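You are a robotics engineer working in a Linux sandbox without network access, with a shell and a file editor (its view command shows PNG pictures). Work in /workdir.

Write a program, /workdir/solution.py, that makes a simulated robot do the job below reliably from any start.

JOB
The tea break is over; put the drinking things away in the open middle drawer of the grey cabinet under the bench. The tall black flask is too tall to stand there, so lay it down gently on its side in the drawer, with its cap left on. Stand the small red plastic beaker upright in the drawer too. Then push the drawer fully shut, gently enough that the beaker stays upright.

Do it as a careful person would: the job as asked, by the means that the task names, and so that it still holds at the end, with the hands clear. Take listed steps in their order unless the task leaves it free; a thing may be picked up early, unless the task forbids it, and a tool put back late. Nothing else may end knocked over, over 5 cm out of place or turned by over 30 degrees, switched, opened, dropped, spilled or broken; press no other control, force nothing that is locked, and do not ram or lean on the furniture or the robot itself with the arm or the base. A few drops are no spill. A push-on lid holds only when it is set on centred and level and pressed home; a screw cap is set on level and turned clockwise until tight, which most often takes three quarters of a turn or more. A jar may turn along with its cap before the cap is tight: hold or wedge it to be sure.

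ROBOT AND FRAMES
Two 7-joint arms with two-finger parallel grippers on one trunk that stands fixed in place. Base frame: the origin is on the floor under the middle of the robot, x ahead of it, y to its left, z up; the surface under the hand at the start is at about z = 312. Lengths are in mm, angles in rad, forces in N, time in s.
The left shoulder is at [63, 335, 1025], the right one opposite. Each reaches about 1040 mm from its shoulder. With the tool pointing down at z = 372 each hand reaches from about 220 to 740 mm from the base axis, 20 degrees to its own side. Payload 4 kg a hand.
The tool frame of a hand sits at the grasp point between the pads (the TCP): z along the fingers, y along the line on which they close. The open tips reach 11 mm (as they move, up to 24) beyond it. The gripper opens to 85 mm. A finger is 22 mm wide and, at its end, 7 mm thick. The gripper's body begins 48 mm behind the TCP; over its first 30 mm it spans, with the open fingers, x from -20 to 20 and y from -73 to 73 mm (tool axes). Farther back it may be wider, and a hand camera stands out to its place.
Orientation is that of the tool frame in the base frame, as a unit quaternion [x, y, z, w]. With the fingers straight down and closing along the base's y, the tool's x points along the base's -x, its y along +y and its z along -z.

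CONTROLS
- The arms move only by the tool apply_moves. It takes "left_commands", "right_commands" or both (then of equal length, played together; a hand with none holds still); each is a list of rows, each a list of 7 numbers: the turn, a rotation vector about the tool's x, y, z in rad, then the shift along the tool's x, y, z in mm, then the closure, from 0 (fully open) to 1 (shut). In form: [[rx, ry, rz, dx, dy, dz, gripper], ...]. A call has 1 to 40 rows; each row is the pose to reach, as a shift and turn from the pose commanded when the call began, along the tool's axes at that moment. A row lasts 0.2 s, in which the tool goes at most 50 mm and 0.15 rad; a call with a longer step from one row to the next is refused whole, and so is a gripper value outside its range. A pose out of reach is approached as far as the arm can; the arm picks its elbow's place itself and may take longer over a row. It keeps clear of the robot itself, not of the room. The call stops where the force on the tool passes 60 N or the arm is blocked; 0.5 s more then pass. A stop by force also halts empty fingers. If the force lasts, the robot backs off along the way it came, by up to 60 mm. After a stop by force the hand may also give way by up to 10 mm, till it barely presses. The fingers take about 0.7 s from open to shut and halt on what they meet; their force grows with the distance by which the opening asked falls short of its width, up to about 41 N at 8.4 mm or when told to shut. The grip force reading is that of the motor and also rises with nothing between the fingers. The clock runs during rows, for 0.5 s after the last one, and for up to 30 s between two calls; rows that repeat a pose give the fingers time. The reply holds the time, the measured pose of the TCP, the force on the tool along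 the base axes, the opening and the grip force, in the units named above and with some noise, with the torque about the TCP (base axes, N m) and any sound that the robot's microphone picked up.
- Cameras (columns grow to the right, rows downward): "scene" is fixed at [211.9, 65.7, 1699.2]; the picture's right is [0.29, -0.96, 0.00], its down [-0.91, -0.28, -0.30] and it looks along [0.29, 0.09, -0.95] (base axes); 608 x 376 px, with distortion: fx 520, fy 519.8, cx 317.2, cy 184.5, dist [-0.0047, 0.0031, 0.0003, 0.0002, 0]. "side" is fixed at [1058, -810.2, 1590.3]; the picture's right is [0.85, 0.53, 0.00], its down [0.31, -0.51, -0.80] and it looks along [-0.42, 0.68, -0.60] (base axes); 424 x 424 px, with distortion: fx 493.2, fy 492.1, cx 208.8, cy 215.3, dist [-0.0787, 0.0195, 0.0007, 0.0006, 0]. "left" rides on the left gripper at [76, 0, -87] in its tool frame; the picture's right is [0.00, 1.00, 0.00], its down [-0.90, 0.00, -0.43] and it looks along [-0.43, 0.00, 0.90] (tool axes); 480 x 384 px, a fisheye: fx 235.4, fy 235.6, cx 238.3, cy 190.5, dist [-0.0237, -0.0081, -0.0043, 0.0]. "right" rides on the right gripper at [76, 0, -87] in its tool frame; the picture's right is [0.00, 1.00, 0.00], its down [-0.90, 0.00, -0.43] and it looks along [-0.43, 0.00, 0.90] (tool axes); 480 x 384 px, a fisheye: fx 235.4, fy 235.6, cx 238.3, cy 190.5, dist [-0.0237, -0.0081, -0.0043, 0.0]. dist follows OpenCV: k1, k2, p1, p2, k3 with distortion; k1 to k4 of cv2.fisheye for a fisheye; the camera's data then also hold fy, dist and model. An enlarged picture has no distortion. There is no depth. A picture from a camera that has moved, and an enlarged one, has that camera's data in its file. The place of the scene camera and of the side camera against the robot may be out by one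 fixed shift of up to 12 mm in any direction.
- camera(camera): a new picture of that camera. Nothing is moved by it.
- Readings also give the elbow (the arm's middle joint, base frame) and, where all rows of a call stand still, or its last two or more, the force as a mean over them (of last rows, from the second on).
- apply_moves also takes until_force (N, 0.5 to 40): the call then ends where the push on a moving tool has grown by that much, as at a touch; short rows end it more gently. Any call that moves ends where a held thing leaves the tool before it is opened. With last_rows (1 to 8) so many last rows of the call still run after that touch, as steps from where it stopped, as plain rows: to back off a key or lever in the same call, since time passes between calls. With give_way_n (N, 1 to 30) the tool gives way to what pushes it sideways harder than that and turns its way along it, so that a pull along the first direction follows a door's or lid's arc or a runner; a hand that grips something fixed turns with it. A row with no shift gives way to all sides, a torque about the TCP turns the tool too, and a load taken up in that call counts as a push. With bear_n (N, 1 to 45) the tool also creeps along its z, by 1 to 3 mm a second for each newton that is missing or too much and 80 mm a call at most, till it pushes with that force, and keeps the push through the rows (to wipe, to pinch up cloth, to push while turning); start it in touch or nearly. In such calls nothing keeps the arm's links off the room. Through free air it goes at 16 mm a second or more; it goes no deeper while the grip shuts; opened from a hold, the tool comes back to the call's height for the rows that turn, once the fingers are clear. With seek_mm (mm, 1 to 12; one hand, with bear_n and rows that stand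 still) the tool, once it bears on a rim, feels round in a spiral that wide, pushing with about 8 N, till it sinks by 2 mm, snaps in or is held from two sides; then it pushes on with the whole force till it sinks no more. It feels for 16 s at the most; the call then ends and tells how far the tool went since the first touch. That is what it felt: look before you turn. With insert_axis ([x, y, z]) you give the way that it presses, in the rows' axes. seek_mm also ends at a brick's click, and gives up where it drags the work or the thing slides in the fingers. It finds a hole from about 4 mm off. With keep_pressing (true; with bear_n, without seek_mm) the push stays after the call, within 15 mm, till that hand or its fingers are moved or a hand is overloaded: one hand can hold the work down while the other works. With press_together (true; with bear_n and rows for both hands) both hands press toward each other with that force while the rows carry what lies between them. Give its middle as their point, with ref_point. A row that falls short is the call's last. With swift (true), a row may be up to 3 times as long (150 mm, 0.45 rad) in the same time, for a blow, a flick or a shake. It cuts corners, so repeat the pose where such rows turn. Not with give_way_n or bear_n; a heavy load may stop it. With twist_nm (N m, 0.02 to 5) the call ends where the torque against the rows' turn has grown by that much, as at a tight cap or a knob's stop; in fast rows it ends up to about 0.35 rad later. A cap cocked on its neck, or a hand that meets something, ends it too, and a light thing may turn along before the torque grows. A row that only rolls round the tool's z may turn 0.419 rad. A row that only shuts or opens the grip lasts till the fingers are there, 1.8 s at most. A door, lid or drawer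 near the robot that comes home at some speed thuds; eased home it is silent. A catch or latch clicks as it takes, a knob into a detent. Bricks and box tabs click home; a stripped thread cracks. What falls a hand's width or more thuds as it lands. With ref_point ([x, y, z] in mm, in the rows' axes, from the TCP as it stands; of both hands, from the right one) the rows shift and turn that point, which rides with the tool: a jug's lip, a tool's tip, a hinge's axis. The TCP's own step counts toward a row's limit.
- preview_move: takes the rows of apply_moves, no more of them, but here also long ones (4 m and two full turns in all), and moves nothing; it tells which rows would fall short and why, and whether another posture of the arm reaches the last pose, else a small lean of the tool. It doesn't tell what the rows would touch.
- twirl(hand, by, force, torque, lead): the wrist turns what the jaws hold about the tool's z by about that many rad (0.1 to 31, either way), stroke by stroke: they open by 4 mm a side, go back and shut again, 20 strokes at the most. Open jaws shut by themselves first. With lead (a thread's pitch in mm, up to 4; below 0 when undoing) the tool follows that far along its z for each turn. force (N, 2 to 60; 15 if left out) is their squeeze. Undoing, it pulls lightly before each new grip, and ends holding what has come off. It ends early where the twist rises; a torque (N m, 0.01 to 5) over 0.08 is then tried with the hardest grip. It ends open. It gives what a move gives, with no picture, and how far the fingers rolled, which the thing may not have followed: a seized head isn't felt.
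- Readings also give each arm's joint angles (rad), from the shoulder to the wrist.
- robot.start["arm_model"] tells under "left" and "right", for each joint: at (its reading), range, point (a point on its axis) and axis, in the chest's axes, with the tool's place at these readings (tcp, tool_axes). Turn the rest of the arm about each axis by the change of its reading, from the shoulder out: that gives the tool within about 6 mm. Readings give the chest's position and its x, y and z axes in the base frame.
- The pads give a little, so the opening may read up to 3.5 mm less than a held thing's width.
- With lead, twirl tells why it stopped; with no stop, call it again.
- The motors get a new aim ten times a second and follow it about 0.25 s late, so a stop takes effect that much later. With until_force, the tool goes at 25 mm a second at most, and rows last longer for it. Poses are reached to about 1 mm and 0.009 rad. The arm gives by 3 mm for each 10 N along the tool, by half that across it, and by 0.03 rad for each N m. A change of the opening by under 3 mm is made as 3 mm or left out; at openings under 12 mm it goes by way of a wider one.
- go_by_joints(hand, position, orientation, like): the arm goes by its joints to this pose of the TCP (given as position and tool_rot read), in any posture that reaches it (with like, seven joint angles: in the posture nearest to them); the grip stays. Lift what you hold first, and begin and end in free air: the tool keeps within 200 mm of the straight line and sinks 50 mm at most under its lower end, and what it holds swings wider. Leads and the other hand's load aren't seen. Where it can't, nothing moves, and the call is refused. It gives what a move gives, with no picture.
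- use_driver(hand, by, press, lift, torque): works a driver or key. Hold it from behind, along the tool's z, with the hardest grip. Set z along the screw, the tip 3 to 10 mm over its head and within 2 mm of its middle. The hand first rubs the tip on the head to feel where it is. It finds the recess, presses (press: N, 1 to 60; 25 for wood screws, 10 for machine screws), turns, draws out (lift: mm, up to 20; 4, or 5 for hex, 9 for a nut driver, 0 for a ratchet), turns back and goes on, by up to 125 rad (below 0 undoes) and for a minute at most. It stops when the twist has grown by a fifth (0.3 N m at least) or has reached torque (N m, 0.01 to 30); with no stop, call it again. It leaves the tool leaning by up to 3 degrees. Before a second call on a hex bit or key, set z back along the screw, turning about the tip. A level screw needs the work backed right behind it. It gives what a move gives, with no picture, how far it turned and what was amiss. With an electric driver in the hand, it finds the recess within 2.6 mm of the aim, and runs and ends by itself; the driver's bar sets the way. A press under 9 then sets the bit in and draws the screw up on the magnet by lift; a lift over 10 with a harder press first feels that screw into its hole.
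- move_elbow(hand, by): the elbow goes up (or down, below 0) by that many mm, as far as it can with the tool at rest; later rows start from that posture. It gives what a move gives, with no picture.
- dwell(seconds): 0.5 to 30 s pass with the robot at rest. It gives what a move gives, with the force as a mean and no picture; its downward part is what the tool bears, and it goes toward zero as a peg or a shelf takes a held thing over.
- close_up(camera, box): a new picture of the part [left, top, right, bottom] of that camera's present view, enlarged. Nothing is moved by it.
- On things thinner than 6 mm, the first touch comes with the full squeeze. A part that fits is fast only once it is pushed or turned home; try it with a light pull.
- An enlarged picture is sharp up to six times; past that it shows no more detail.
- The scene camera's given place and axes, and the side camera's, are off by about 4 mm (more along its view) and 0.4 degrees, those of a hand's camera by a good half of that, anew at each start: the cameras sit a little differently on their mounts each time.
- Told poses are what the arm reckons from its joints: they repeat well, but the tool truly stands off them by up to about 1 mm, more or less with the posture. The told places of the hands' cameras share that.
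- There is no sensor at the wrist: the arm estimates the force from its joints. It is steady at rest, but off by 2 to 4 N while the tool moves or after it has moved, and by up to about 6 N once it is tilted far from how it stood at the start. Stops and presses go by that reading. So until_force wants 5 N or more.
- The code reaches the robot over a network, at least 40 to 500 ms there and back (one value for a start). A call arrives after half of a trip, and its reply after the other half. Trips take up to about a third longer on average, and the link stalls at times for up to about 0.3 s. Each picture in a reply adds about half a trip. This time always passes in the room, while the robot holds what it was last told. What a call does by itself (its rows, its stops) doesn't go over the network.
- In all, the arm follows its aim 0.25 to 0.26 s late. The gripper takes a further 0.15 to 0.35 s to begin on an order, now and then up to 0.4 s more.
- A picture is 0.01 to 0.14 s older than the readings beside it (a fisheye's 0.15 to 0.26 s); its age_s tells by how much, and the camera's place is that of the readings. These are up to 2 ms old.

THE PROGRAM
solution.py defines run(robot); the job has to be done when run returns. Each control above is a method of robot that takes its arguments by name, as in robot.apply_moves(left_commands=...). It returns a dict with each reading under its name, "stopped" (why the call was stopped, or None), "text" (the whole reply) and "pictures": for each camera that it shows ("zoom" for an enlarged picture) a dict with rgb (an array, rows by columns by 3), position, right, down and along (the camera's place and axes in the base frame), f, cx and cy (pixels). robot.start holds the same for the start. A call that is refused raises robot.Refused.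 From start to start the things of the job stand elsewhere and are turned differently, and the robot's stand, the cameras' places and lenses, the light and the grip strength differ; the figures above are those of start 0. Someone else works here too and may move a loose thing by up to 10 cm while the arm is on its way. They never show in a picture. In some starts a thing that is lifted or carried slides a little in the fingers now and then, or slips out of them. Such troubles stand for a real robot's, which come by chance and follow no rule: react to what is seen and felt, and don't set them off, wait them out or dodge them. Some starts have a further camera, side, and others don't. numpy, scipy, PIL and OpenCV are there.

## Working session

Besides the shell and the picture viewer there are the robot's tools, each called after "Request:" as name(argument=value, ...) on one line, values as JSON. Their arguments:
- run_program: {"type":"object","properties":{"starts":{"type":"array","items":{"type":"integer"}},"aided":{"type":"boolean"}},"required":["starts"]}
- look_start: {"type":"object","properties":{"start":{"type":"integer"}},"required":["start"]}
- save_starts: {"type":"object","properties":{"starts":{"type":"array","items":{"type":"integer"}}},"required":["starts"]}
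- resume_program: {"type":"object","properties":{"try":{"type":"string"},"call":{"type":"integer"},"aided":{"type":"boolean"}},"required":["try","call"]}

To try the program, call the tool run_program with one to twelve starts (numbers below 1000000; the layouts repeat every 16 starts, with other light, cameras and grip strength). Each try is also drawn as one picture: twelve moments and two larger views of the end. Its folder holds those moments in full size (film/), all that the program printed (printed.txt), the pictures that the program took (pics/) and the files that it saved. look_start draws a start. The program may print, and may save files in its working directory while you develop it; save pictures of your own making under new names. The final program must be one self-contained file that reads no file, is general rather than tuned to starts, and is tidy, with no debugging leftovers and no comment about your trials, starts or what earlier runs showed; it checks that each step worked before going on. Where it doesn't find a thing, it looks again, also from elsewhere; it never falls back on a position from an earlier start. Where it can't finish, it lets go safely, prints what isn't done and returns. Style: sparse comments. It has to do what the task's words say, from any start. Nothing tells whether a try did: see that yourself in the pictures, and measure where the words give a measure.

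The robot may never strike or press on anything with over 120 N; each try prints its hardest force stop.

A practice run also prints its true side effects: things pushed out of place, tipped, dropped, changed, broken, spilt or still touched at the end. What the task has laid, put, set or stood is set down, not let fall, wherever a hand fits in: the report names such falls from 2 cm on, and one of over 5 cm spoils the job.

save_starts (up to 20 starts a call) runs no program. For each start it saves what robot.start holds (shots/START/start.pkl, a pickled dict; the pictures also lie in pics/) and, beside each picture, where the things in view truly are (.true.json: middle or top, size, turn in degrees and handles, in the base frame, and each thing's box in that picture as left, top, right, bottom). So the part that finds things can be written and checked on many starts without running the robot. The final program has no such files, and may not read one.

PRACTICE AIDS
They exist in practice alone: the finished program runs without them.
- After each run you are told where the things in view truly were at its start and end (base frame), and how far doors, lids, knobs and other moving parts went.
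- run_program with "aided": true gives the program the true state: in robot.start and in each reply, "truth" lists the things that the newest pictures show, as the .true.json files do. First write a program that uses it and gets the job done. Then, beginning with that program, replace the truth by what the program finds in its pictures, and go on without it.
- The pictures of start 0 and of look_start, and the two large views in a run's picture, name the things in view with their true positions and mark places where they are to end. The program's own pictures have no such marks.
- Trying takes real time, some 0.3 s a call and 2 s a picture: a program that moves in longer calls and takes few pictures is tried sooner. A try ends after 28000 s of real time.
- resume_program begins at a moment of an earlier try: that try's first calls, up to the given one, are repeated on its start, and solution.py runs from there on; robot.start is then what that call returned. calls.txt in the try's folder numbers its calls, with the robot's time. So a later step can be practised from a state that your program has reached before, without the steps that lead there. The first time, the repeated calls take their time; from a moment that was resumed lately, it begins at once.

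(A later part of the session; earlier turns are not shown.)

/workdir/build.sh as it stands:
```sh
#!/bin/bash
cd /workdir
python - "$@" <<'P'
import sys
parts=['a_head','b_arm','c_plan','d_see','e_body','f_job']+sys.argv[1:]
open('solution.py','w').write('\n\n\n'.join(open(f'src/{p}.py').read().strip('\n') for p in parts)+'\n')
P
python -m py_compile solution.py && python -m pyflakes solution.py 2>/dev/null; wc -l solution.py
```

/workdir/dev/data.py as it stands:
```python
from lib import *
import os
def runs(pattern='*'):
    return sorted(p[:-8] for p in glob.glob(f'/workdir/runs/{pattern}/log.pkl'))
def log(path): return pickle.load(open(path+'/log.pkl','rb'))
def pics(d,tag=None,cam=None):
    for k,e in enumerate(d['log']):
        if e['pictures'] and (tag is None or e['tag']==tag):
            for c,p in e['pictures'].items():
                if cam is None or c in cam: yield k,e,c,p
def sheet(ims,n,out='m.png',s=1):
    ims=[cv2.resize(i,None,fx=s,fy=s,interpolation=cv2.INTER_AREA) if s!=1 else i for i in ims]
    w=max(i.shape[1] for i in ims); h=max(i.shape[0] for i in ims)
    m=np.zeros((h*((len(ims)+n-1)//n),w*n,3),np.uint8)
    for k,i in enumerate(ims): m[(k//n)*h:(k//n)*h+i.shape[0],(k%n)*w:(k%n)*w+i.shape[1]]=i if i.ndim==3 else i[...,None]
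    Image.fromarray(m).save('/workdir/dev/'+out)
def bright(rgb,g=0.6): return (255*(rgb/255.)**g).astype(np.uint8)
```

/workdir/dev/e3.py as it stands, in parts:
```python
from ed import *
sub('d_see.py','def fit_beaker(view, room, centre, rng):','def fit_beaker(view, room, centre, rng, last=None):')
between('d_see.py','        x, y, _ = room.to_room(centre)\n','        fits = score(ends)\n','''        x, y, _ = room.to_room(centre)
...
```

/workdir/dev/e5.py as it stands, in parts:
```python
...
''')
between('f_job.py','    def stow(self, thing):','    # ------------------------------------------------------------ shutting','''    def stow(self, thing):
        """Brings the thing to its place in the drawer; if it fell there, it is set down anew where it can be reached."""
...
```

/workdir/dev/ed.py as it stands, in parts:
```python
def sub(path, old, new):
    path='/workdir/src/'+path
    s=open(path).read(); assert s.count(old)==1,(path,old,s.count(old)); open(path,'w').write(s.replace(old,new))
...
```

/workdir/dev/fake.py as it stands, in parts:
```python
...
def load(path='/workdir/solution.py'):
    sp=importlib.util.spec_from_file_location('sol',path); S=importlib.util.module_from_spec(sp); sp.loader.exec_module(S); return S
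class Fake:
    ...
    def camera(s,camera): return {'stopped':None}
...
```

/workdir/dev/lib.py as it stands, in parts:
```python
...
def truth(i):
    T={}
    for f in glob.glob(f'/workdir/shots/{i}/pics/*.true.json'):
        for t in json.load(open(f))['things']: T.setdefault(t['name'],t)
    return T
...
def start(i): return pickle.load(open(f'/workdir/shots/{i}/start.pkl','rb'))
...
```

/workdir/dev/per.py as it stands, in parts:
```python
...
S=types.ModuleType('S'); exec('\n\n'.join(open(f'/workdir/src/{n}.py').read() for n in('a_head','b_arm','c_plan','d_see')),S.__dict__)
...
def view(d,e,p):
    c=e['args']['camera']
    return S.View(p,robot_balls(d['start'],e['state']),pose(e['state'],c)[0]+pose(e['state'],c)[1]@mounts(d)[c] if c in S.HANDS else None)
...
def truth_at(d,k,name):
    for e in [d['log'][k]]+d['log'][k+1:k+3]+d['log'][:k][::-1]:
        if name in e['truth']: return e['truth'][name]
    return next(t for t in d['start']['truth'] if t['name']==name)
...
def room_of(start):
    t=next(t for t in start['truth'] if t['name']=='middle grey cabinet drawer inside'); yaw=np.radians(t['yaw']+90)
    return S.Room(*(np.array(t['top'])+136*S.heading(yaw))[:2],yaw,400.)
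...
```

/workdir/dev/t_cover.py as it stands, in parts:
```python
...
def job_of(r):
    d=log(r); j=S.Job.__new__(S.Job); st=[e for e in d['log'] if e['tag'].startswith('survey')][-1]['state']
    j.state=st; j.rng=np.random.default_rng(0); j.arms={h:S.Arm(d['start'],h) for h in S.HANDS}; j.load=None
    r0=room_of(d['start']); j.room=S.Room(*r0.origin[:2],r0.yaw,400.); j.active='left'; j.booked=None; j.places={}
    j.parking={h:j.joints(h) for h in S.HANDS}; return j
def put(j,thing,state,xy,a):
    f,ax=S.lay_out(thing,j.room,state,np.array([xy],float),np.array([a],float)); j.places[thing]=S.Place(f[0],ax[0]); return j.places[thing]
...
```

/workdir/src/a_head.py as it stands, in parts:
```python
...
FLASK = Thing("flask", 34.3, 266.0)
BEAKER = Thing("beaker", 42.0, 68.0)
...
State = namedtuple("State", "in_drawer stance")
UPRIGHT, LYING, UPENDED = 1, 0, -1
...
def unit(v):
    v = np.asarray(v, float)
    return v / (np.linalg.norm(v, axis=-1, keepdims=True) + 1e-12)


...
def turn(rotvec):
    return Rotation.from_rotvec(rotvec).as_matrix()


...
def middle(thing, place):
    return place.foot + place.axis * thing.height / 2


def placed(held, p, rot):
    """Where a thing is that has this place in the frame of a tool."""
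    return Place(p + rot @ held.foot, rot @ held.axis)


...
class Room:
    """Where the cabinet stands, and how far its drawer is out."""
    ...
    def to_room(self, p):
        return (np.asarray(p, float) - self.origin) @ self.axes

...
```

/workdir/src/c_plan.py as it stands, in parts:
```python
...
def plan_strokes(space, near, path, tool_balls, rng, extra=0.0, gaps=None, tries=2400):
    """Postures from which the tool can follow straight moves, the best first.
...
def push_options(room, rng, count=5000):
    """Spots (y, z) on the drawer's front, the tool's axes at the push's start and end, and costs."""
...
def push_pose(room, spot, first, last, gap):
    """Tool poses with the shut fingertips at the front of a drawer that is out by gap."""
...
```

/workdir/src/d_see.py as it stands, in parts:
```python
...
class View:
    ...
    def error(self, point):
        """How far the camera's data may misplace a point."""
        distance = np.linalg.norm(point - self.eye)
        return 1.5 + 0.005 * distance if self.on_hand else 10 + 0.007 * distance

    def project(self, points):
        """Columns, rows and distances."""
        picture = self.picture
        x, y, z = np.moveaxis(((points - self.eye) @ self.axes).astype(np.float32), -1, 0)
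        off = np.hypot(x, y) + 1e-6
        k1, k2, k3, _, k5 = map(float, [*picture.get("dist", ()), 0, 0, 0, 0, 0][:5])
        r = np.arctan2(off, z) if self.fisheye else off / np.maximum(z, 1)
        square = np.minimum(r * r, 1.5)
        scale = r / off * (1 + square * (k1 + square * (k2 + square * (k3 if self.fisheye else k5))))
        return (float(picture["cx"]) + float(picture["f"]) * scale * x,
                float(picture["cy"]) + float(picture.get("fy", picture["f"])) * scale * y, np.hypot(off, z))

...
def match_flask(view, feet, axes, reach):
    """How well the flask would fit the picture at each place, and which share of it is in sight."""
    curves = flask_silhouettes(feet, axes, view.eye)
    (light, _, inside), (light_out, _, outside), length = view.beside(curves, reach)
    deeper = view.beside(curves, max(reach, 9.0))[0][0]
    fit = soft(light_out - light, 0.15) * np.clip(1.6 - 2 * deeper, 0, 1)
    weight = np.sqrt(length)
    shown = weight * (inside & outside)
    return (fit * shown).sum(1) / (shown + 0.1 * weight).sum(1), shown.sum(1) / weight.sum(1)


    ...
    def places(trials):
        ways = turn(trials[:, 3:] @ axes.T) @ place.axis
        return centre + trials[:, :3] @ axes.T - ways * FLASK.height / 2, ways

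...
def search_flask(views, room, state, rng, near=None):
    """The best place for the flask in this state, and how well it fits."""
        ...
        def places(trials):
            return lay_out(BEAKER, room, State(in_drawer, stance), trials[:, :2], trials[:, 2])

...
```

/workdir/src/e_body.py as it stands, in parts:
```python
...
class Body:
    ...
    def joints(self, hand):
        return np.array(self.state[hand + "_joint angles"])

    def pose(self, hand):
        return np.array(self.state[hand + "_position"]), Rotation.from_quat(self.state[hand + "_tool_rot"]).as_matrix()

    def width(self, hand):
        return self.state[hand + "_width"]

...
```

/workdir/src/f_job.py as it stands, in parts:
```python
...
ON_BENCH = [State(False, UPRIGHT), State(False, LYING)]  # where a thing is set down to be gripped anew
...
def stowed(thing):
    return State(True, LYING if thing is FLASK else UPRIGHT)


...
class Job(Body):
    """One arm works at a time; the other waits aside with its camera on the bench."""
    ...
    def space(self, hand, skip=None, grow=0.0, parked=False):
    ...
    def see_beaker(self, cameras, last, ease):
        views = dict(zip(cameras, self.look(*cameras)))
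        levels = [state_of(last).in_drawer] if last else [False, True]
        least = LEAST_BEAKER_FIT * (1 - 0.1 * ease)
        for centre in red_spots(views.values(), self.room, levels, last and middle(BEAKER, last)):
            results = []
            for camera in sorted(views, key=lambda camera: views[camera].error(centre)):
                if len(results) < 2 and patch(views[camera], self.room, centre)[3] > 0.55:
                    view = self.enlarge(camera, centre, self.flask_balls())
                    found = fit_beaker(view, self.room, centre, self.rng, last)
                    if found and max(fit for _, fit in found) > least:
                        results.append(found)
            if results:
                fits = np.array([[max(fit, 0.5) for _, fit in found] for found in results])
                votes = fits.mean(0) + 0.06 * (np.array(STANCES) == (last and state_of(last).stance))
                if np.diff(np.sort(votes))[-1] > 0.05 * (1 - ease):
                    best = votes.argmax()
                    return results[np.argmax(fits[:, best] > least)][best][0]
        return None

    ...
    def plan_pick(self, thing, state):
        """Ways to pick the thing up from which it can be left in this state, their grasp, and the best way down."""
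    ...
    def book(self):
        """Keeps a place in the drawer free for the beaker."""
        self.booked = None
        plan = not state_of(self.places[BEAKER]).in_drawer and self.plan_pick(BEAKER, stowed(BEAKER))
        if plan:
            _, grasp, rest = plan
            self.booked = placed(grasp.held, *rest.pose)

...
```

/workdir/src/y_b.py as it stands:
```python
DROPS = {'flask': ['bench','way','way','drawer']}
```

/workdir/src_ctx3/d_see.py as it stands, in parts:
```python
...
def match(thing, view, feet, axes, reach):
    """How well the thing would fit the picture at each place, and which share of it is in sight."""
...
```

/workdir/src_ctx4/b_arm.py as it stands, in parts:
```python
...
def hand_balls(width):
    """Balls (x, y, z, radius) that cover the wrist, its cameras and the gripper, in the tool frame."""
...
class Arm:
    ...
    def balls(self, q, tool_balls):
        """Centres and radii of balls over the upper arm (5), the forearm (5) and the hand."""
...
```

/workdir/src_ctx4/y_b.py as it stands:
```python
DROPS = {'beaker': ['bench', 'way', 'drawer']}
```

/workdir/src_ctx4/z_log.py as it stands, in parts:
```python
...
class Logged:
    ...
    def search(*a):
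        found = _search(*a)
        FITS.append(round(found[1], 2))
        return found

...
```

```bash
cd /workdir; grep -h "BAD" runs/023*/notes.txt | cut -c1-200; echo ---; grep -H "NONE" runs/023*/notes.txt | grep -v "track flask NONE" | cut -c9-200; echo ---; python - <<'P'
import re,glob,collections,numpy as np
D=collections.defaultdict(list)
for f in glob.glob('/workdir/runs/023*/notes.txt'):
    for l in open(f):
        m=re.match(r'\d+ (\S+) (\w+) (\[\d, -?\d\]) (.*) err \[(.*?)\] tilt (\d+)/(\d+)',l)
        if m:
            e=np.linalg.norm([float(x) for x in m[5].split()])
            fits=re.search(r'fits (.*) t ',m[4]); best=None
            if fits:
                v=eval(fits[1]); v=[x for x in v if x is not None]
                best=max(max(x) if isinstance(x,list) else x for x in v)
            D[m[1],m[2],m[3] if 'slid' not in m[1] else ''].append((e,best or 0,abs(int(m[6])-int(m[7]))))
for k,v in sorted(D.items()):
    v=np.array(v); print(k,len(v),'err med %.0f max %.0f'%(np.median(v[:,0]),v[:,0].max()),'fit min %.2f med %.2f'%(v[:,1].min(),np.median(v[:,1])),'tilt',v[:,2].max())
P
grep -h "shut" runs/023*/notes.txt | cut -c1-40,130-200 | head -14
```

```text
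106 pick/check_way/track flask [1, 0] fits [0.51] t 1.2 err [-24. -16.   0.] tilt 90/90 BAD
22 find beaker [0, 1] fits [[0.97, 0.7, 0.67], [1.05, 0.76, 0.74]] t 0.8 err [ 0. 31.  0.] tilt 0/0 BAD
---
_start111/notes.txt:12 find flask NONE fits [0.25, 0.26, 0.03, 0.11] t 8.0
_start111/notes.txt:73 put/check_way/track beaker NONE fits [] t 0.0
---
('check_both/find', 'beaker', '[1, 1]') 12 err med 2 max 3 fit min 0.92 med 0.97 tilt 0.0
('check_both/find', 'flask', '[1, 0]') 12 err med 4 max 6 fit min 0.61 med 0.67 tilt 0.0
('find', 'beaker', '[0, 1]') 26 err med 4 max 31 fit min 1.02 med 1.05 tilt 0.0
('find', 'beaker', '[1, 1]') 12 err med 2 max 3 fit min 0.92 med 0.97 tilt 0.0
('find', 'flask', '[0, 1]') 24 err med 4 max 9 fit min 0.48 med 0.56 tilt 0.0
('find', 'flask', '[1, 0]') 12 err med 6 max 7 fit min 0.67 med 0.69 tilt 0.0
('pick', 'flask', '[0, 1]') 12 err med 5 max 6 fit min 0.00 med 0.00 tilt 2.0
('pick/check_way/track', 'beaker', '[0, 1]') 24 err med 4 max 14 fit min 0.89 med 1.05 tilt 0.0
('pick/check_way/track', 'flask', '[1, 0]') 9 err med 5 max 29 fit min 0.35 med 0.51 tilt 0.0
('pick/track', 'beaker', '[0, 1]') 40 err med 1 max 3 fit min 0.85 med 0.99 tilt 0.0
('pick/track', 'flask', '[0, 1]') 36 err med 3 max 6 fit min 0.42 med 0.60 tilt 0.0
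('put/check_way/track', 'beaker', '[0, 1]') 11 err med 3 max 5 fit min 1.02 med 1.06 tilt 0.0
('put/check_way/track', 'flask', '[1, 0]') 12 err med 4 max 6 fit min 0.60 med 0.68 tilt 0.0
('put/track', 'beaker', '[0, 1]') 14 err med 4 max 14 fit min 0.92 med 1.06 tilt 0.0
('put/track', 'flask', '[1, 0]') 3 err med 5 max 6 fit min 0.46 med 0.53 tilt 0.0
('put/travel', 'flask', '[0, 0]') 57 err med 7 max 18 fit min 0.00 med 0.00 tilt 6.0
('put/travel', 'flask', '[0, 1]') 27 err med 5 max 16 fit min 0.00 med 0.00 tilt 4.0
  148 shut 292.7 None click
  149 shut 294.9 stopped in row 8 (rights on the row's lin None
  145 shut 293.2 None click
  146 shut 295.9 stopped in row 11 (righes on the row's li None
  157 shut 332.9 None click
  158 shut 335.5 stopped in row 9 (rights on the row's lin None
  149 shut 342.2 None click
  150 shut 345.4 stopped in row 12 (righes on the row's li None
  147 shut 297.8 None click
  148 shut 300.2 stopped in row 9 (rights on the row's lin None
  141 shut 307.0 None click
  142 shut 309.8 stopped in row 10 (righes on the row's li None
  143 shut 277.1 None click
  144 shut 279.6 stopped in row 10 (righes on the row's li None
```

View /workdir/runs/023_start109/film.png

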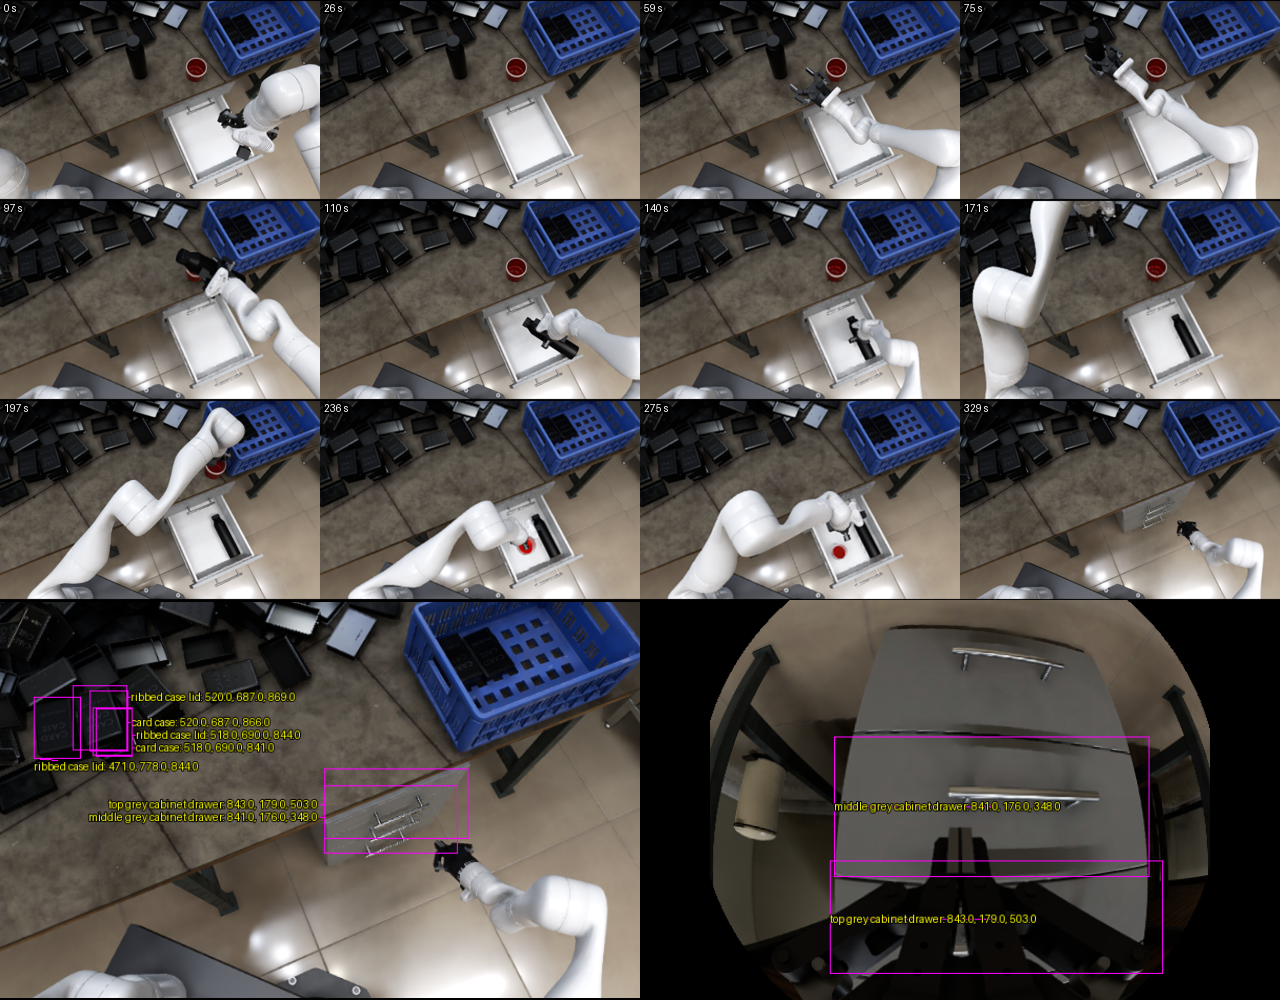

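```bash
cd /workdir; grep -l "0. 31.  0" runs/023*/notes.txt; grep -l "24. -16" runs/023*/notes.txt; head -8 runs/023_start111/notes.txt | cut -c1-160; cd dev; python - <<'P'
from per import *
d=log('/workdir/runs/023_start111'); rm=room_of(d['start'])
for k,e in list(enumerate(d['log']))[8:24]:
    if e['pictures']:
        for c,p in e['pictures'].items():
            t=e['truth'].get('red beaker')
            v=np.array(t['centre'] if t else (492,671,814))-p['position']
            print(k,e['name'],e['args'].get('camera'),rm.to_room(p['position']).round(0),'dist %.0f'%np.linalg.norm(v),'elev %.0f'%np.degrees(np.arcsin(-v[2]/np.linalg.norm(v))), t and t['centre'])
    else: print(k,e['name'],e['tag'])
P
```

```text
runs/023_start111/notes.txt
runs/023_start103/notes.txt
12 find flask NONE fits [0.25, 0.26, 0.03, 0.11] t 8.0
20 find flask [0, 1] fits [0.48, 0.32, 0.08, 0.1] t 7.0 err [-4.  8.  2.] tilt 0/0 
22 find beaker [0, 1] fits [[0.97, 0.7, 0.67], [1.05, 0.76, 0.74]] t 0.8 err [ 0. 31.  0.] tilt 0/0 BAD
22 find flask [0, 1] fits [0.49, 0.32, 0.08, 0.11] t 7.3 err [-4.  8.  2.] tilt 0/0 
27 pick/track flask [0, 1] fits [0.62] t 0.3 err [-4.  3.  2.] tilt 0/0 
31 pick/check_way/track beaker [0, 1] fits [[0.89, 0.51, 0.48], [0.57, 0.73, 0.7]] t 1.9 err [-0.  3.  0.] tilt 0/0 
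33 pick/track flask [0, 1] fits [0.61] t 0.3 err [-2.  2.  2.] tilt 0/0 
36 pick/check_way/track beaker [0, 1] fits [[1.06, 0.78, 0.76]] t 1.1 err [13. -6.  0.] tilt 0/0 
8 camera scene [-584.  100. 1674.] dist 1102 elev 51 [492.0, 671.0, 814.0]
9 camera right [-1172.   251.  1320.] dist 1389 elev 21 [492.0, 671.0, 814.0]
10 camera left [  65.  238. 1284.] dist 516 elev 66 [492.0, 671.0, 814.0]
11 camera side [-356. -658. 1848.] dist 1322 elev 51 [492.0, 671.0, 814.0]
12 go_by_joints find/travel/go_by_joints
13 go_by_joints find/travel/go_by_joints
14 go_by_joints find/travel/go_by_joints
15 go_by_joints find/travel/go_by_joints
16 camera scene [-584.  100. 1674.] dist 1102 elev 51 [492.0, 671.0, 814.0]
17 camera right [-1172.   252.  1320.] dist 1389 elev 21 [492.0, 671.0, 814.0]
18 camera left [-266.  -69.  848.] dist 382 elev 5 [492.0, 671.0, 814.0]
19 camera side [-356. -658. 1848.] dist 1322 elev 51 [492.0, 671.0, 814.0]
20 close_up right [-1172.   251.  1320.] dist 1389 elev 21 [492.0, 671.0, 814.0]
21 close_up scene [-584.  100. 1674.] dist 1102 elev 51 [492.0, 671.0, 814.0]
22 go_by_joints pick/travel/go_by_joints
23 go_by_joints pick/travel/go_by_joints
```

```bash
cd /workdir; for r in runs/01[89]* runs/02*; do [ -f $r/notes.txt ] && s=${r##*start} && echo "$((s%16)) $(basename $r) $(grep -m1 'find flask' $r/notes.txt | sed 's/.*find flask//; s/t [0-9.]* err/err/; s/tilt.*//')"; done | sort -n | awk '{printf "%s\n",$0}' | cut -c1-90
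```

```text
0 019_start80  [0, 1] fits [0.59, 0.24, 0.14, 0.18] err [2. 0. 2.] 
0 022_start64  [0, 1] fits [0.55, 0.35, 0.15, 0.18] err [2. 2. 2.] 
1 019_start81  [0, 1] fits [0.55, 0.24, 0.08, 0.06] err [1. 2. 2.] 
1 022_start65  [0, 1] fits [0.53, 0.27, 0.07, 0.02] err [3. 8. 2.] 
2 019_start82  [0, 1] fits [0.58, 0.2, 0.14, 0.15] err [0. 1. 2.] 
2 020_start66  [0, 1] fits [0.57, 0.34, 0.12, 0.16] err [2. 3. 2.] 
2 020_start82  [0, 1] fits [0.58, 0.19, 0.14, 0.15] err [-0.  2.  2.] 
2 022_start66  [0, 1] fits [0.56, 0.35, 0.12, 0.16] err [2. 3. 2.] 
3 019_start83  [0, 1] fits [0.56, 0.23, 0.01, 0.01] err [-0. -0.  2.] 
3 020_start67  [0, 1] fits [0.56, 0.27, 0.01, 0.03] err [1. 1. 2.] 
3 022_start67  [0, 1] fits [0.56, 0.26, 0.01, 0.03] err [1. 1. 2.] 
4 019_start84  [0, 1] fits [0.59, 0.22, 0.15, 0.11] err [2. 5. 2.] 
4 021_start68  [0, 1] fits [0.58, 0.2, 0.14, 0.11] err [ 1. -1.  2.] 
4 023_start100  [0, 1] fits [0.57, 0.34, 0.14, 0.11] err [2. 4. 2.] 
5 019_start85  [0, 1] fits [0.55, 0.26, 0.02, 0.11] err [-1.  4.  2.] 
5 020_start69  [0, 1] fits [0.54, 0.25, 0.05, 0.05] err [0. 4. 2.] 
5 023_start101  [0, 1] fits [0.57, 0.26, 0.06, 0.05] err [0. 3. 2.] 
6 019_start86  [0, 1] fits [0.59, 0.23, 0.18, 0.18] err [ 2. -0.  2.] 
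6 021_start70  [0, 1] fits [0.59, 0.2, 0.16, 0.18] err [ 4. -3.  2.] 
6 023_start102  [0, 1] fits [0.61, 0.32, 0.16, 0.18] err [ 2. -1.  2.] 
7 022_start71  [0, 1] fits [0.59, 0.33, 0.16, 0.18] err [-1.  1.  2.] 
7 023_start103  [0, 1] fits [0.62, 0.24, 0.15, 0.18] err [1. 4. 2.] 
8 020_start56  [0, 1] fits [0.5, 0.23, 0.2, 0.21] err [-4.  8.  2.] 
8 022_start72  [0, 1] fits [0.56, 0.36, 0.3, 0.24] err [-0.  6.  2.] 
8 023_start104  [0, 1] fits [0.55, 0.34, 0.26, 0.21] err [-1.  3.  2.] 
9 020_start41  [0, 1] fits [0.56, 0.21, 0.17, 0.16] err [ 2. -1.  2.] 
9 021_start41  [0, 1] fits [0.56, 0.22, 0.17, 0.17] err [ 3. -1.  2.] 
9 022_start73  [0, 1] fits [0.56, 0.21, 0.17, 0.17] err [ 3. -5.  2.] 
9 023_start105  [0, 1] fits [0.56, 0.22, 0.16, 0.16] err [-0.  4.  2.] 
10 018_start74  [0, 1] fits [0.55, 0.34, 0.15, 0.16] err [0. 2. 2.] 
10 019_start74  [0, 1] fits [0.56, 0.34, 0.15, 0.16] err [0. 2. 2.] 
10 020_start42  [0, 1] fits [0.58, 0.19, 0.15, 0.16] err [-0. -1.  2.] 
10 021_start42  [0, 1] fits [0.58, 0.19, 0.16, 0.16] err [ 0. -1.  2.] 
10 022_start74  [0, 1] fits [0.55, 0.33, 0.15, 0.16] err [0. 2. 2.] 
10 023_start106  [0, 1] fits [0.58, 0.25, 0.16, 0.16] err [-0.  4.  2.] 
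11 018_start75  [0, 1] fits [0.53, 0.28, 0.02, 0.14] err [ 2. -1.  2.] 
11 021_start75  [0, 1] fits [0.53, 0.28, 0.02, 0.14] err [ 1. -1.  2.] 
11 023_start107  [0, 1] fits [0.57, 0.3, 0.06, 0.14] err [1. 0. 2.] 
12 018_start76  [0, 1] fits [0.56, 0.34, 0.14, 0.17] err [1. 0. 2.] 
12 023_start108  [0, 1] fits [0.54, 0.34, 0.14, 0.16] err [-1.  3.  2.] 
13 018_start77  [0, 1] fits [0.54, 0.22, 0.02, 0.02] err [3. 2. 2.] 
13 020_start77  [0, 1] fits [0.55, 0.21, 0.01, 0.04] err [3. 2. 2.] 
13 023_start109  [0, 1] fits [0.52, 0.24, 0.01, 0.03] err [0. 2. 2.] 
14 018_start78  [0, 1] fits [0.56, 0.18, 0.16, 0.16] err [ 2. -1.  2.] 
14 023_start110  [0, 1] fits [0.54, 0.3, 0.18, 0.17] err [1. 1. 2.] 
15 018_start79  NONE fits [0.16, 0.13, 0.03, 0.11] t 11.1
15 021_start79  NONE fits [0.16, 0.13, 0.04, 0.12] t 7.3
15 023_start111  NONE fits [0.25, 0.26, 0.03, 0.11] t 8.0
```

```bash
cd /workdir/dev; python - <<'P'
from per import *
d=log('/workdir/runs/023_start111')
ims=[bright(p['rgb'],0.7) for k in (8,10,11,18) for c,p in d['log'][k]['pictures'].items()]
sheet(ims,2)
P
```

```text
(no output)
```

View /workdir/dev/m.png

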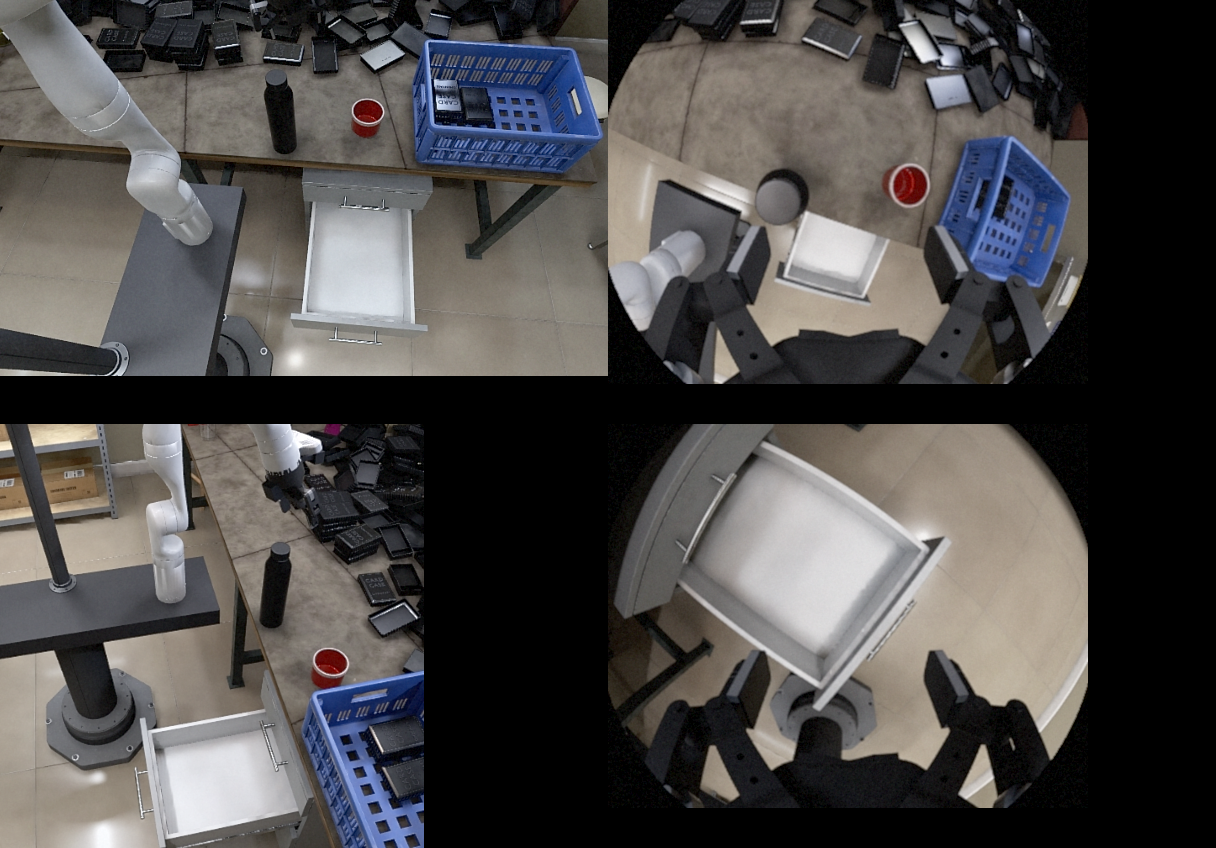

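```bash
cd /workdir/dev; cat per.py | head -50; python - <<'P'
from ed import *
sub('d_see.py','''    shown = weight * (inside & outside)
''','''    end_on = np.abs((unit(view.eye - feet - axes * FLASK.height / 2) * axes).sum(1, keepdims=True)) > 0.93
    shown = weight * (inside & outside & ~end_on)
''')
sub('d_see.py','''    def project(self, points):''','''    def level_error(self, point):
        """How far they may misplace it along a level surface."""
        return self.error(point) / max(0.05, unit(self.eye - point)[2])

    def project(self, points):''')
sub('f_job.py',"key=lambda camera: views[camera].error(centre)","key=lambda camera: views[camera].level_error(centre)")
P
```

```text
from data import *
import types,sys,time
np.set_printoptions(precision=2,suppress=True,linewidth=250,legacy='1.25')
S=types.ModuleType('S'); exec('\n\n'.join(open(f'/workdir/src/{n}.py').read() for n in('a_head','b_arm','c_plan','d_see')),S.__dict__)
def robot_balls(start,state):
    out=[]
    for h in S.HANDS:
        arm=S.Arm(start,h); c,r,_=arm.balls(np.array([state[h+'_joint angles']]),S.hand_balls(state[h+'_width']))
        tcp=arm.forward(np.array([state[h+'_joint angles']]))[0][0]
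        c[0,10:]+=np.array(state[h+'_position'])-tcp
        out+=[np.column_stack([c[0],r]),arm.post()]
    return np.vstack(out)
def pose(st,c): return np.array(st[c+'_position']),Rot.from_quat(st[c+'_tool_rot']).as_matrix()
NOB=np.zeros((0,4))
def mounts(d):
    if 'mount' not in d:
        d['mount']={}
        for h in S.HANDS:
            shots=[(d['start']['pictures'][h],pose(d['start'],h)[1])]+[(p,pose(e['state'],h)[1]) for k,e,c,p in list(pics(d,None,(h,)))[:2] if e['state'][h+'_width']>84]
            d['mount'][h]=S.fit_mount(shots,np.random.default_rng(0))
    return d['mount']
def view(d,e,p):
    c=e['args']['camera']
    return S.View(p,robot_balls(d['start'],e['state']),pose(e['state'],c)[0]+pose(e['state'],c)[1]@mounts(d)[c] if c in S.HANDS else None)
def start_views(st,cams=('scene','left','right','side')):
    d=dict(start=st,log=[]); return [view(d,dict(args=dict(camera=c),state=st),p) for c,p in st['pictures'].items() if c in cams]
def truth_at(d,k,name):
    for e in [d['log'][k]]+d['log'][k+1:k+3]+d['log'][:k][::-1]:
        if name in e['truth']: return e['truth'][name]
    return next(t for t in d['start']['truth'] if t['name']==name)
def place_of(d,k,thing):
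    t=truth_at(d,k,'black flask' if thing is S.FLASK else 'red beaker'); c=np.array(t['centre'])
    if thing is S.FLASK and t['tilt']>20:
        cap=d['log'][k]['truth'].get('flask cap')
        ax=S.unit(np.array(cap['centre'])-c) if cap else None
        return None if ax is None else S.Place(c-ax*131.5,ax)
    return S.Place(c-S.UP*t['size'][2]/2,S.UP)
def room_of(start):
    t=next(t for t in start['truth'] if t['name']=='middle grey cabinet drawer inside'); yaw=np.radians(t['yaw']+90)
    return S.Room(*(np.array(t['top'])+136*S.heading(yaw))[:2],yaw,400.)
def show(v,items,s=1,g=0.6,mask=True):
    im=bright(v.picture['rgb'],g).copy()
    if mask:
        m=v.layers[...,2]>1e-4; im[m]=(im[m]*0.7+(0,0,70)).astype(np.uint8)
    im=cv2.resize(im,None,fx=s,fy=s,interpolation=cv2.INTER_CUBIC)
    for thing,pl,col in items:
        if pl is None: continue
        for c in S.contours(thing,pl.foot[None],pl.axis[None],v.eye):
            uv=(np.column_stack(v.project(c[0])[:2])+.5)*s-.5
            cv2.polylines(im,[np.round(np.clip(uv,-1e4,1e4)*16).astype(np.int32)],False,col,1,cv2.LINE_AA,4)
```

```bash
cd /workdir/dev; cat > t_find.py <<'P'
from per import *
for r in [r for p in sys.argv[1:] for r in runs(p)]:
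    d=log(r); rm=room_of(d['start']); rng=np.random.default_rng(0)
    ks=[k for k,e in enumerate(d['log']) if e['tag']=='survey' and e['name']=='camera']
    views=[view(d,d['log'][k],p) for k in ks for p in d['log'][k]['pictures'].values()]
    out=[S.search_flask(views,rm,S.State(False,s),rng) for s in (1,0)]
    t=truth_at(d,ks[0],'black flask')
    print(r[-12:],len(views),[round(f,2) for _,f in out],(S.middle(S.FLASK,out[0][0])-t['centre']).round(0),flush=True)
P
(python t_find.py '*start79' '023_start10[0-4]' > /tmp/c1.txt & python t_find.py '023_start11*' '023_start10[5-9]' > /tmp/c2.txt; wait); cat /tmp/c1.txt /tmp/c2.txt
```

```text
/018_start79 4 [0.49, 0.13] [ 2. -9.  2.]
/021_start79 4 [0.48, 0.13] [ 0. -2.  2.]
023_start100 4 [0.57, 0.34] [2. 4. 2.]
023_start101 4 [0.58, 0.26] [-0.  4.  2.]
023_start102 4 [0.61, 0.32] [ 1. -0.  2.]
023_start103 4 [0.62, 0.23] [1. 4. 2.]
023_start104 4 [0.55, 0.34] [-1.  4.  2.]
023_start110 4 [0.53, 0.3] [ 1. -0.  2.]
023_start111 4 [0.45, 0.26] [-1. 26.  2.]
023_start105 4 [0.56, 0.21] [0. 4. 2.]
023_start106 4 [0.58, 0.25] [1. 2. 2.]
023_start107 4 [0.56, 0.29] [2. 0. 2.]
023_start108 4 [0.54, 0.34] [-1.  3.  2.]
023_start109 4 [0.52, 0.24] [0. 2. 2.]
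```

```bash
cd /workdir/dev; python - <<'P'
from per import *
import pickle
for s in range(16):
    st=pickle.load(open(f'/workdir/shots/{s}/start.pkl','rb'))
    import json,glob
    T={}
    for f in glob.glob(f'/workdir/shots/{s}/pics/*.true.json'):
        j=json.load(open(f)); j=j if isinstance(j,list) else j.get('things',j)
        for t in j: T[t['name']]=t
    st['truth']=list(T.values()); rm=room_of(st)
    f=lambda n:rm.to_room(T[n]['centre'])[:2].round(0) if n in T else None
    print(s,'yaw',round(np.degrees(rm.yaw)),'base in room',rm.to_room([0,0,0])[:2].round(0),'flask',f('black flask'),'beaker',f('red beaker'),'hands',[rm.to_room(st[h+'_position']).round(0) for h in S.HANDS])
P
```

```text
0 yaw 45 base in room [-519.  420.] flask [ 22. 267.] beaker [124. 120.] hands [array([  85.,  318., 1073.]), array([-261.,   39., 1054.])]
1 yaw 45 base in room [-519.  420.] flask [ 25. 109.] beaker [215. 128.] hands [array([ -79.,  288., 1146.]), array([-314.,    9., 1138.])]
2 yaw 45 base in room [-519.  470.] flask [ 72. 313.] beaker [196.  52.] hands [array([ -81.,  331., 1128.]), array([-308.,   62., 1114.])]
3 yaw 45 base in room [-569.  470.] flask [ 97. 136.] beaker [169. 299.] hands [array([-128.,  342., 1113.]), array([-336.,   74., 1084.])]
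4 yaw 45 base in room [-519.  470.] flask [ 41. 260.] beaker [113. 139.] hands [array([   7.,  333., 1101.]), array([-340.,   46., 1109.])]
5 yaw 45 base in room [-569.  520.] flask [107. 301.] beaker [ 12. 137.] hands [array([  54.,  737., 1077.]), array([-369.,  106., 1078.])]
6 yaw 45 base in room [-569.  470.] flask [ 15. 412.] beaker [143. 202.] hands [array([ -34.,  374., 1069.]), array([-295.,  101., 1088.])]
7 yaw 45 base in room [-519.  520.] flask [ 40. 436.] beaker [141. 156.] hands [array([  12.,  403., 1085.]), array([-282.,  127., 1065.])]
8 yaw 45 base in room [-519.  570.] flask [ 25. 408.] beaker [ 75. 125.] hands [array([-107.,  366., 1100.]), array([-348.,  143., 1144.])]
9 yaw 45 base in room [-519.  470.] flask [ 70. 436.] beaker [131. 136.] hands [array([  -1.,  306., 1072.]), array([-299.,   66., 1136.])]
10 yaw 45 base in room [-519.  520.] flask [ 12. 346.] beaker [218. 318.] hands [array([ -88.,  361., 1136.]), array([-303.,  115., 1060.])]
11 yaw -45 base in room [-619. -230.] flask [ 15. 405.] beaker [ 68. 239.] hands [array([-710.,  510., 1022.]), array([ -92.,  -96., 1055.])]
12 yaw 45 base in room [-519.  520.] flask [ 72. 424.] beaker [ 61. 222.] hands [array([  13.,  410., 1109.]), array([-320.,  106., 1063.])]
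13 yaw 45 base in room [-519.  470.] flask [162. 252.] beaker [62. 24.] hands [array([ 104.,  684., 1128.]), array([-290.,   71., 1113.])]
14 yaw 45 base in room [-519.  420.] flask [  7. 413.] beaker [195. 120.] hands [array([   9.,  293., 1107.]), array([-297.,   17., 1062.])]
15 yaw 90 base in room [-569.  520.] flask [ 18. 252.] beaker [102.  28.] hands [array([ -77.,   94., 1070.]), array([-526.,  146., 1023.])]
```

```bash
cd /workdir/dev; cat > t_stand.py <<'P'
from t_cover import *
seed,n=int(sys.argv[1]),int(sys.argv[2]); rng=np.random.default_rng(seed); R=runs('023*')
def push_plan(j):
    room=j.room; spots,firsts,lasts,costs=S.push_options(room,j.rng); gaps=list(np.linspace(0,room.gap,9))
    path=[S.push_pose(room,spots,firsts,lasts,g) for g in gaps+[room.gap+60]]; balls=S.hand_balls(0); balls=balls[balls[:,2]<-10]
    s=sorted((s for h in S.HANDS for s in S.plan_strokes(j.space(h,parked=True),j.joints(h),path,balls,j.rng,costs,gaps+[room.gap],4000)),key=lambda s:s.cost)
    return f'{s[0].hand[0]} {s[0].cost:.1f}' if s else 'NONE'
STANDS={45:((-519,-569,-619),(370,420,470,520,570,620)),90:((-469,-519,-569,-619),(470,520,570,620)),-45:((-569,-619,-669),(-280,-230,-180,-130)),0:((-519,-569,-619,-719),(-430,-380,370,420,470))}
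for i in range(n):
    j=job_of(R[i%len(R)]); yaw=[45,90,-45,0][i%4] if len(sys.argv)<4 else int(sys.argv[3]); bx,by=[rng.choice(v) for v in STANDS[yaw]]
    o=-S.turn(S.UP*np.radians(yaw))@(bx,by,0); j.room=S.Room(o[0],o[1],np.radians(yaw),400.); j.active=None
    while True:
        f=rng.uniform((5,100),(170,440)); b=rng.uniform((10,20),(220,320))
        if np.linalg.norm(f-b)>130: break
    put(j,S.FLASK,S.State(False,1),f,0); put(j,S.BEAKER,S.State(False,1),b,0); out=[]; t=time.time()
    j.book()
    for thing in S.THINGS:
        res='NONE'
        for goal in [S.stowed(thing)]+S.ON_BENCH[:1]:
            p=j.plan_pick(thing,goal)
            if p: res=f'{"" if goal.in_drawer else "BENCH "}{p[0][0].hand[0]} g{p[1].cost:.1f} c{p[0][0].cost:.1f}'; break
        out.append(res)
        if p and goal.in_drawer: j.places[thing]=S.placed(p[1].held,*p[2].pose)
        else: put(j,thing,S.stowed(thing),(-206,-65 if thing is S.FLASK else 80),0)
    print(yaw,(int(bx),int(by)),f.round(0),b.round(0),'|',' | '.join(out),'| push',push_plan(j),'%.0fs'%(time.time()-t),flush=True)
P
(OMP_NUM_THREADS=1 python t_stand.py 1 24 > /tmp/c1.txt & OMP_NUM_THREADS=1 python t_stand.py 2 24 > /tmp/c2.txt; wait); sort -n /tmp/c1.txt /tmp/c2.txt
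```

```text
-45 (-569, -130) [ 27. 272.] [175. 109.] | l g0.0 c2.5 | r g0.0 c1.7 | push l 7.1 4s
-45 (-569, -180) [ 48. 386.] [117. 173.] | l g0.0 c1.8 | r g0.0 c1.9 | push l 6.1 4s
-45 (-569, -180) [105. 429.] [ 19. 285.] | l g0.0 c2.0 | r g1.2 c3.0 | push l 6.2 7s
-45 (-619, -130) [ 48. 389.] [137. 262.] | r g0.0 c2.6 | r g1.2 c3.2 | push r 7.0 5s
-45 (-619, -130) [ 50. 343.] [60. 43.] | r g0.0 c2.7 | r g0.0 c1.5 | push l 7.5 4s
-45 (-619, -230) [ 77. 403.] [139. 269.] | r g0.0 c1.9 | r g2.5 c4.5 | push l 4.5 7s
-45 (-619, -230) [167. 427.] [162. 182.] | r g0.0 c1.9 | r g1.2 c4.3 | push l 5.2 9s
-45 (-619, -280) [160. 355.] [131. 205.] | r g0.0 c2.2 | r g2.5 c4.2 | push l 3.9 7s
-45 (-669, -130) [ 34. 235.] [11. 99.] | r g0.0 c2.6 | r g0.0 c1.6 | push l 4.9 4s
-45 (-669, -180) [124. 384.] [69. 85.] | r g0.0 c1.7 | r g0.0 c1.6 | push r 4.5 4s
-45 (-669, -230) [ 65. 278.] [11. 64.] | r g0.0 c1.7 | r g0.0 c1.5 | push r 3.4 4s
-45 (-669, -280) [ 69. 293.] [212. 233.] | r g0.0 c1.8 | r g3.8 c6.2 | push r 3.5 10s
0 (-519, 370) [ 12. 201.] [205. 255.] | r g0.0 c5.7 | r g1.2 c3.3 | push r 4.6 13s
0 (-519, 420) [ 12. 338.] [ 70. 166.] | r g0.0 c5.7 | r g0.0 c2.6 | push r 4.4 5s
0 (-519, 420) [ 54. 321.] [210.  66.] | r g0.0 c5.6 | r g0.0 c2.7 | push r 3.6 6s
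0 (-569, 370) [119. 215.] [120.  85.] | r g0.0 c2.7 | r g0.0 c2.3 | push r 4.1 5s
0 (-619, 370) [ 22. 101.] [200. 221.] | r g0.0 c1.9 | r g1.2 c4.1 | push r 4.2 9s
0 (-619, 370) [139. 216.] [124.  79.] | r g0.0 c1.9 | r g0.0 c2.0 | push r 4.3 5s
0 (-619, 420) [ 65. 359.] [ 16. 154.] | r g0.0 c2.3 | r g0.0 c1.6 | push r 4.2 4s
0 (-619, 420) [138. 428.] [ 42. 165.] | r g0.0 c2.0 | r g0.0 c1.6 | push r 4.2 4s
0 (-719, -380) [ 32. 430.] [118.  55.] | l g0.0 c1.4 | l g1.2 c3.7 | push l 4.8 9s
0 (-719, -380) [155. 427.] [22. 83.] | l g0.0 c1.4 | l g0.0 c1.5 | push l 3.4 3s
0 (-719, 420) [ 29. 379.] [153. 256.] | r g0.0 c1.6 | r g2.5 c4.3 | push r 3.7 7s
0 (-719, 420) [ 54. 388.] [ 36. 240.] | r g0.0 c1.8 | r g0.0 c2.6 | push r 3.2 5s
45 (-519, 370) [ 54. 103.] [184.  53.] | r g0.0 c2.0 | l g0.0 c1.4 | push r 3.5 4s
45 (-519, 370) [131. 238.] [51. 72.] | r g0.0 c2.0 | l g0.0 c1.1 | push r 3.5 4s
45 (-519, 520) [151. 138.] [51. 40.] | r g0.0 c2.4 | l g1.2 c2.4 | push r 2.3 9s
45 (-569, 420) [ 48. 258.] [182.  55.] | r g0.0 c2.0 | l g1.2 c2.7 | push r 3.0 5s
45 (-569, 520) [ 75. 381.] [ 96. 185.] | r g0.0 c4.1 | l g0.0 c1.9 | push r 2.7 4s
45 (-569, 520) [133. 308.] [203.  32.] | r g0.0 c4.2 | l g2.5 c4.2 | push r 2.8 9s
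45 (-569, 620) [157. 381.] [196. 218.] | r g2.5 c6.9 | l g2.5 c4.7 | push r 2.9 13s
45 (-619, 420) [ 54. 377.] [ 29. 200.] | r g2.5 c4.7 | l g0.0 c1.0 | push r 3.5 5s
45 (-619, 420) [137. 165.] [ 27. 277.] | r g2.5 c4.7 | l g0.0 c1.1 | push r 3.5 5s
45 (-619, 420) [166. 313.] [156. 176.] | r g2.5 c5.0 | l g0.0 c1.3 | push r 3.2 5s
45 (-619, 520) [115. 407.] [192. 258.] | r g2.5 c6.7 | l g0.0 c2.5 | push r 3.4 5s
45 (-619, 620) [131. 337.] [ 37. 133.] | BENCH l g0.0 c1.0 | l g2.5 c4.6 | push r 3.3 15s
90 (-469, 470) [ 39. 189.] [168. 104.] | l g0.0 c2.1 | l g0.0 c1.2 | push l 2.5 4s
90 (-469, 520) [ 57. 296.] [214. 252.] | l g0.0 c2.0 | l g0.0 c1.4 | push l 3.0 3s
90 (-469, 620) [108. 336.] [197.  92.] | l g0.0 c3.3 | l g0.0 c1.2 | push l 3.6 3s
90 (-519, 470) [105. 138.] [ 14. 270.] | l g0.0 c1.7 | l g1.2 c2.8 | push l 2.5 8s
90 (-519, 470) [132. 172.] [185.  39.] | l g0.0 c2.0 | l g0.0 c1.2 | push l 2.2 3s
90 (-519, 470) [166. 309.] [28. 96.] | l g0.0 c4.4 | l g0.0 c1.1 | push l 2.6 3s
90 (-569, 520) [ 40. 408.] [ 14. 111.] | l g0.0 c2.3 | l g0.0 c1.1 | push l 2.3 4s
90 (-569, 570) [ 81. 121.] [145. 276.] | l g0.0 c1.8 | l g0.0 c1.3 | push l 2.7 3s
90 (-569, 620) [150. 260.] [68. 22.] | l g0.0 c3.0 | l g0.0 c1.2 | push l 2.8 4s
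90 (-619, 470) [167. 252.] [77. 35.] | l g0.0 c1.8 | l g0.0 c1.1 | push l 2.2 3s
90 (-619, 570) [ 75. 315.] [213. 225.] | l g0.0 c1.7 | l g0.0 c1.3 | push l 2.2 4s
90 (-619, 620) [164. 105.] [176. 238.] | l g0.0 c3.2 | l g0.0 c1.3 | push l 2.7 3s
```

```bash
cd /workdir; cat > src/y_across.py <<'P'
open_inject += '''
_grasps, _plan_pick, _put = grasps, Job.plan_pick, Job.put
RIG = dict(used=False, upend=False)
def grasps(thing, stance):
    ways = _grasps(thing, stance)
    if thing is BEAKER and stance == LYING and not RIG['used']:
        return [w for w in ways if not w.for_drawer]
    return ways
def put(self, states):
    if self.load.thing is BEAKER and not self.load.grasp.for_drawer:
        p, rot = self.pose(self.load.hand)
        print('ACROSS', self.load.grasp.held.axis.round(2), 'width', self.width(self.load.hand))
        if not RIG['used']:
            RIG['used'] = True
            if int(abs(self.robot.start['right_position'][0]) * 10) % 2:
                states = [State(False, UPENDED)] + states
    thing = self.load.thing
    _put(self, states)
    if thing is BEAKER:
        self.robot.camera(camera='scene')
        t = self.robot.truth['red beaker']
        print('PUT', self.room.to_room(t['centre']).round(0), 'tilt', t['tilt'])
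Job.put = put
'''
P
echo "DROPS = {'beaker': ['bench','bench','drawer']}" > src/y_b.py; ./build.sh z_log y_b y_drop y_across
```

```text
1546 solution.py
```

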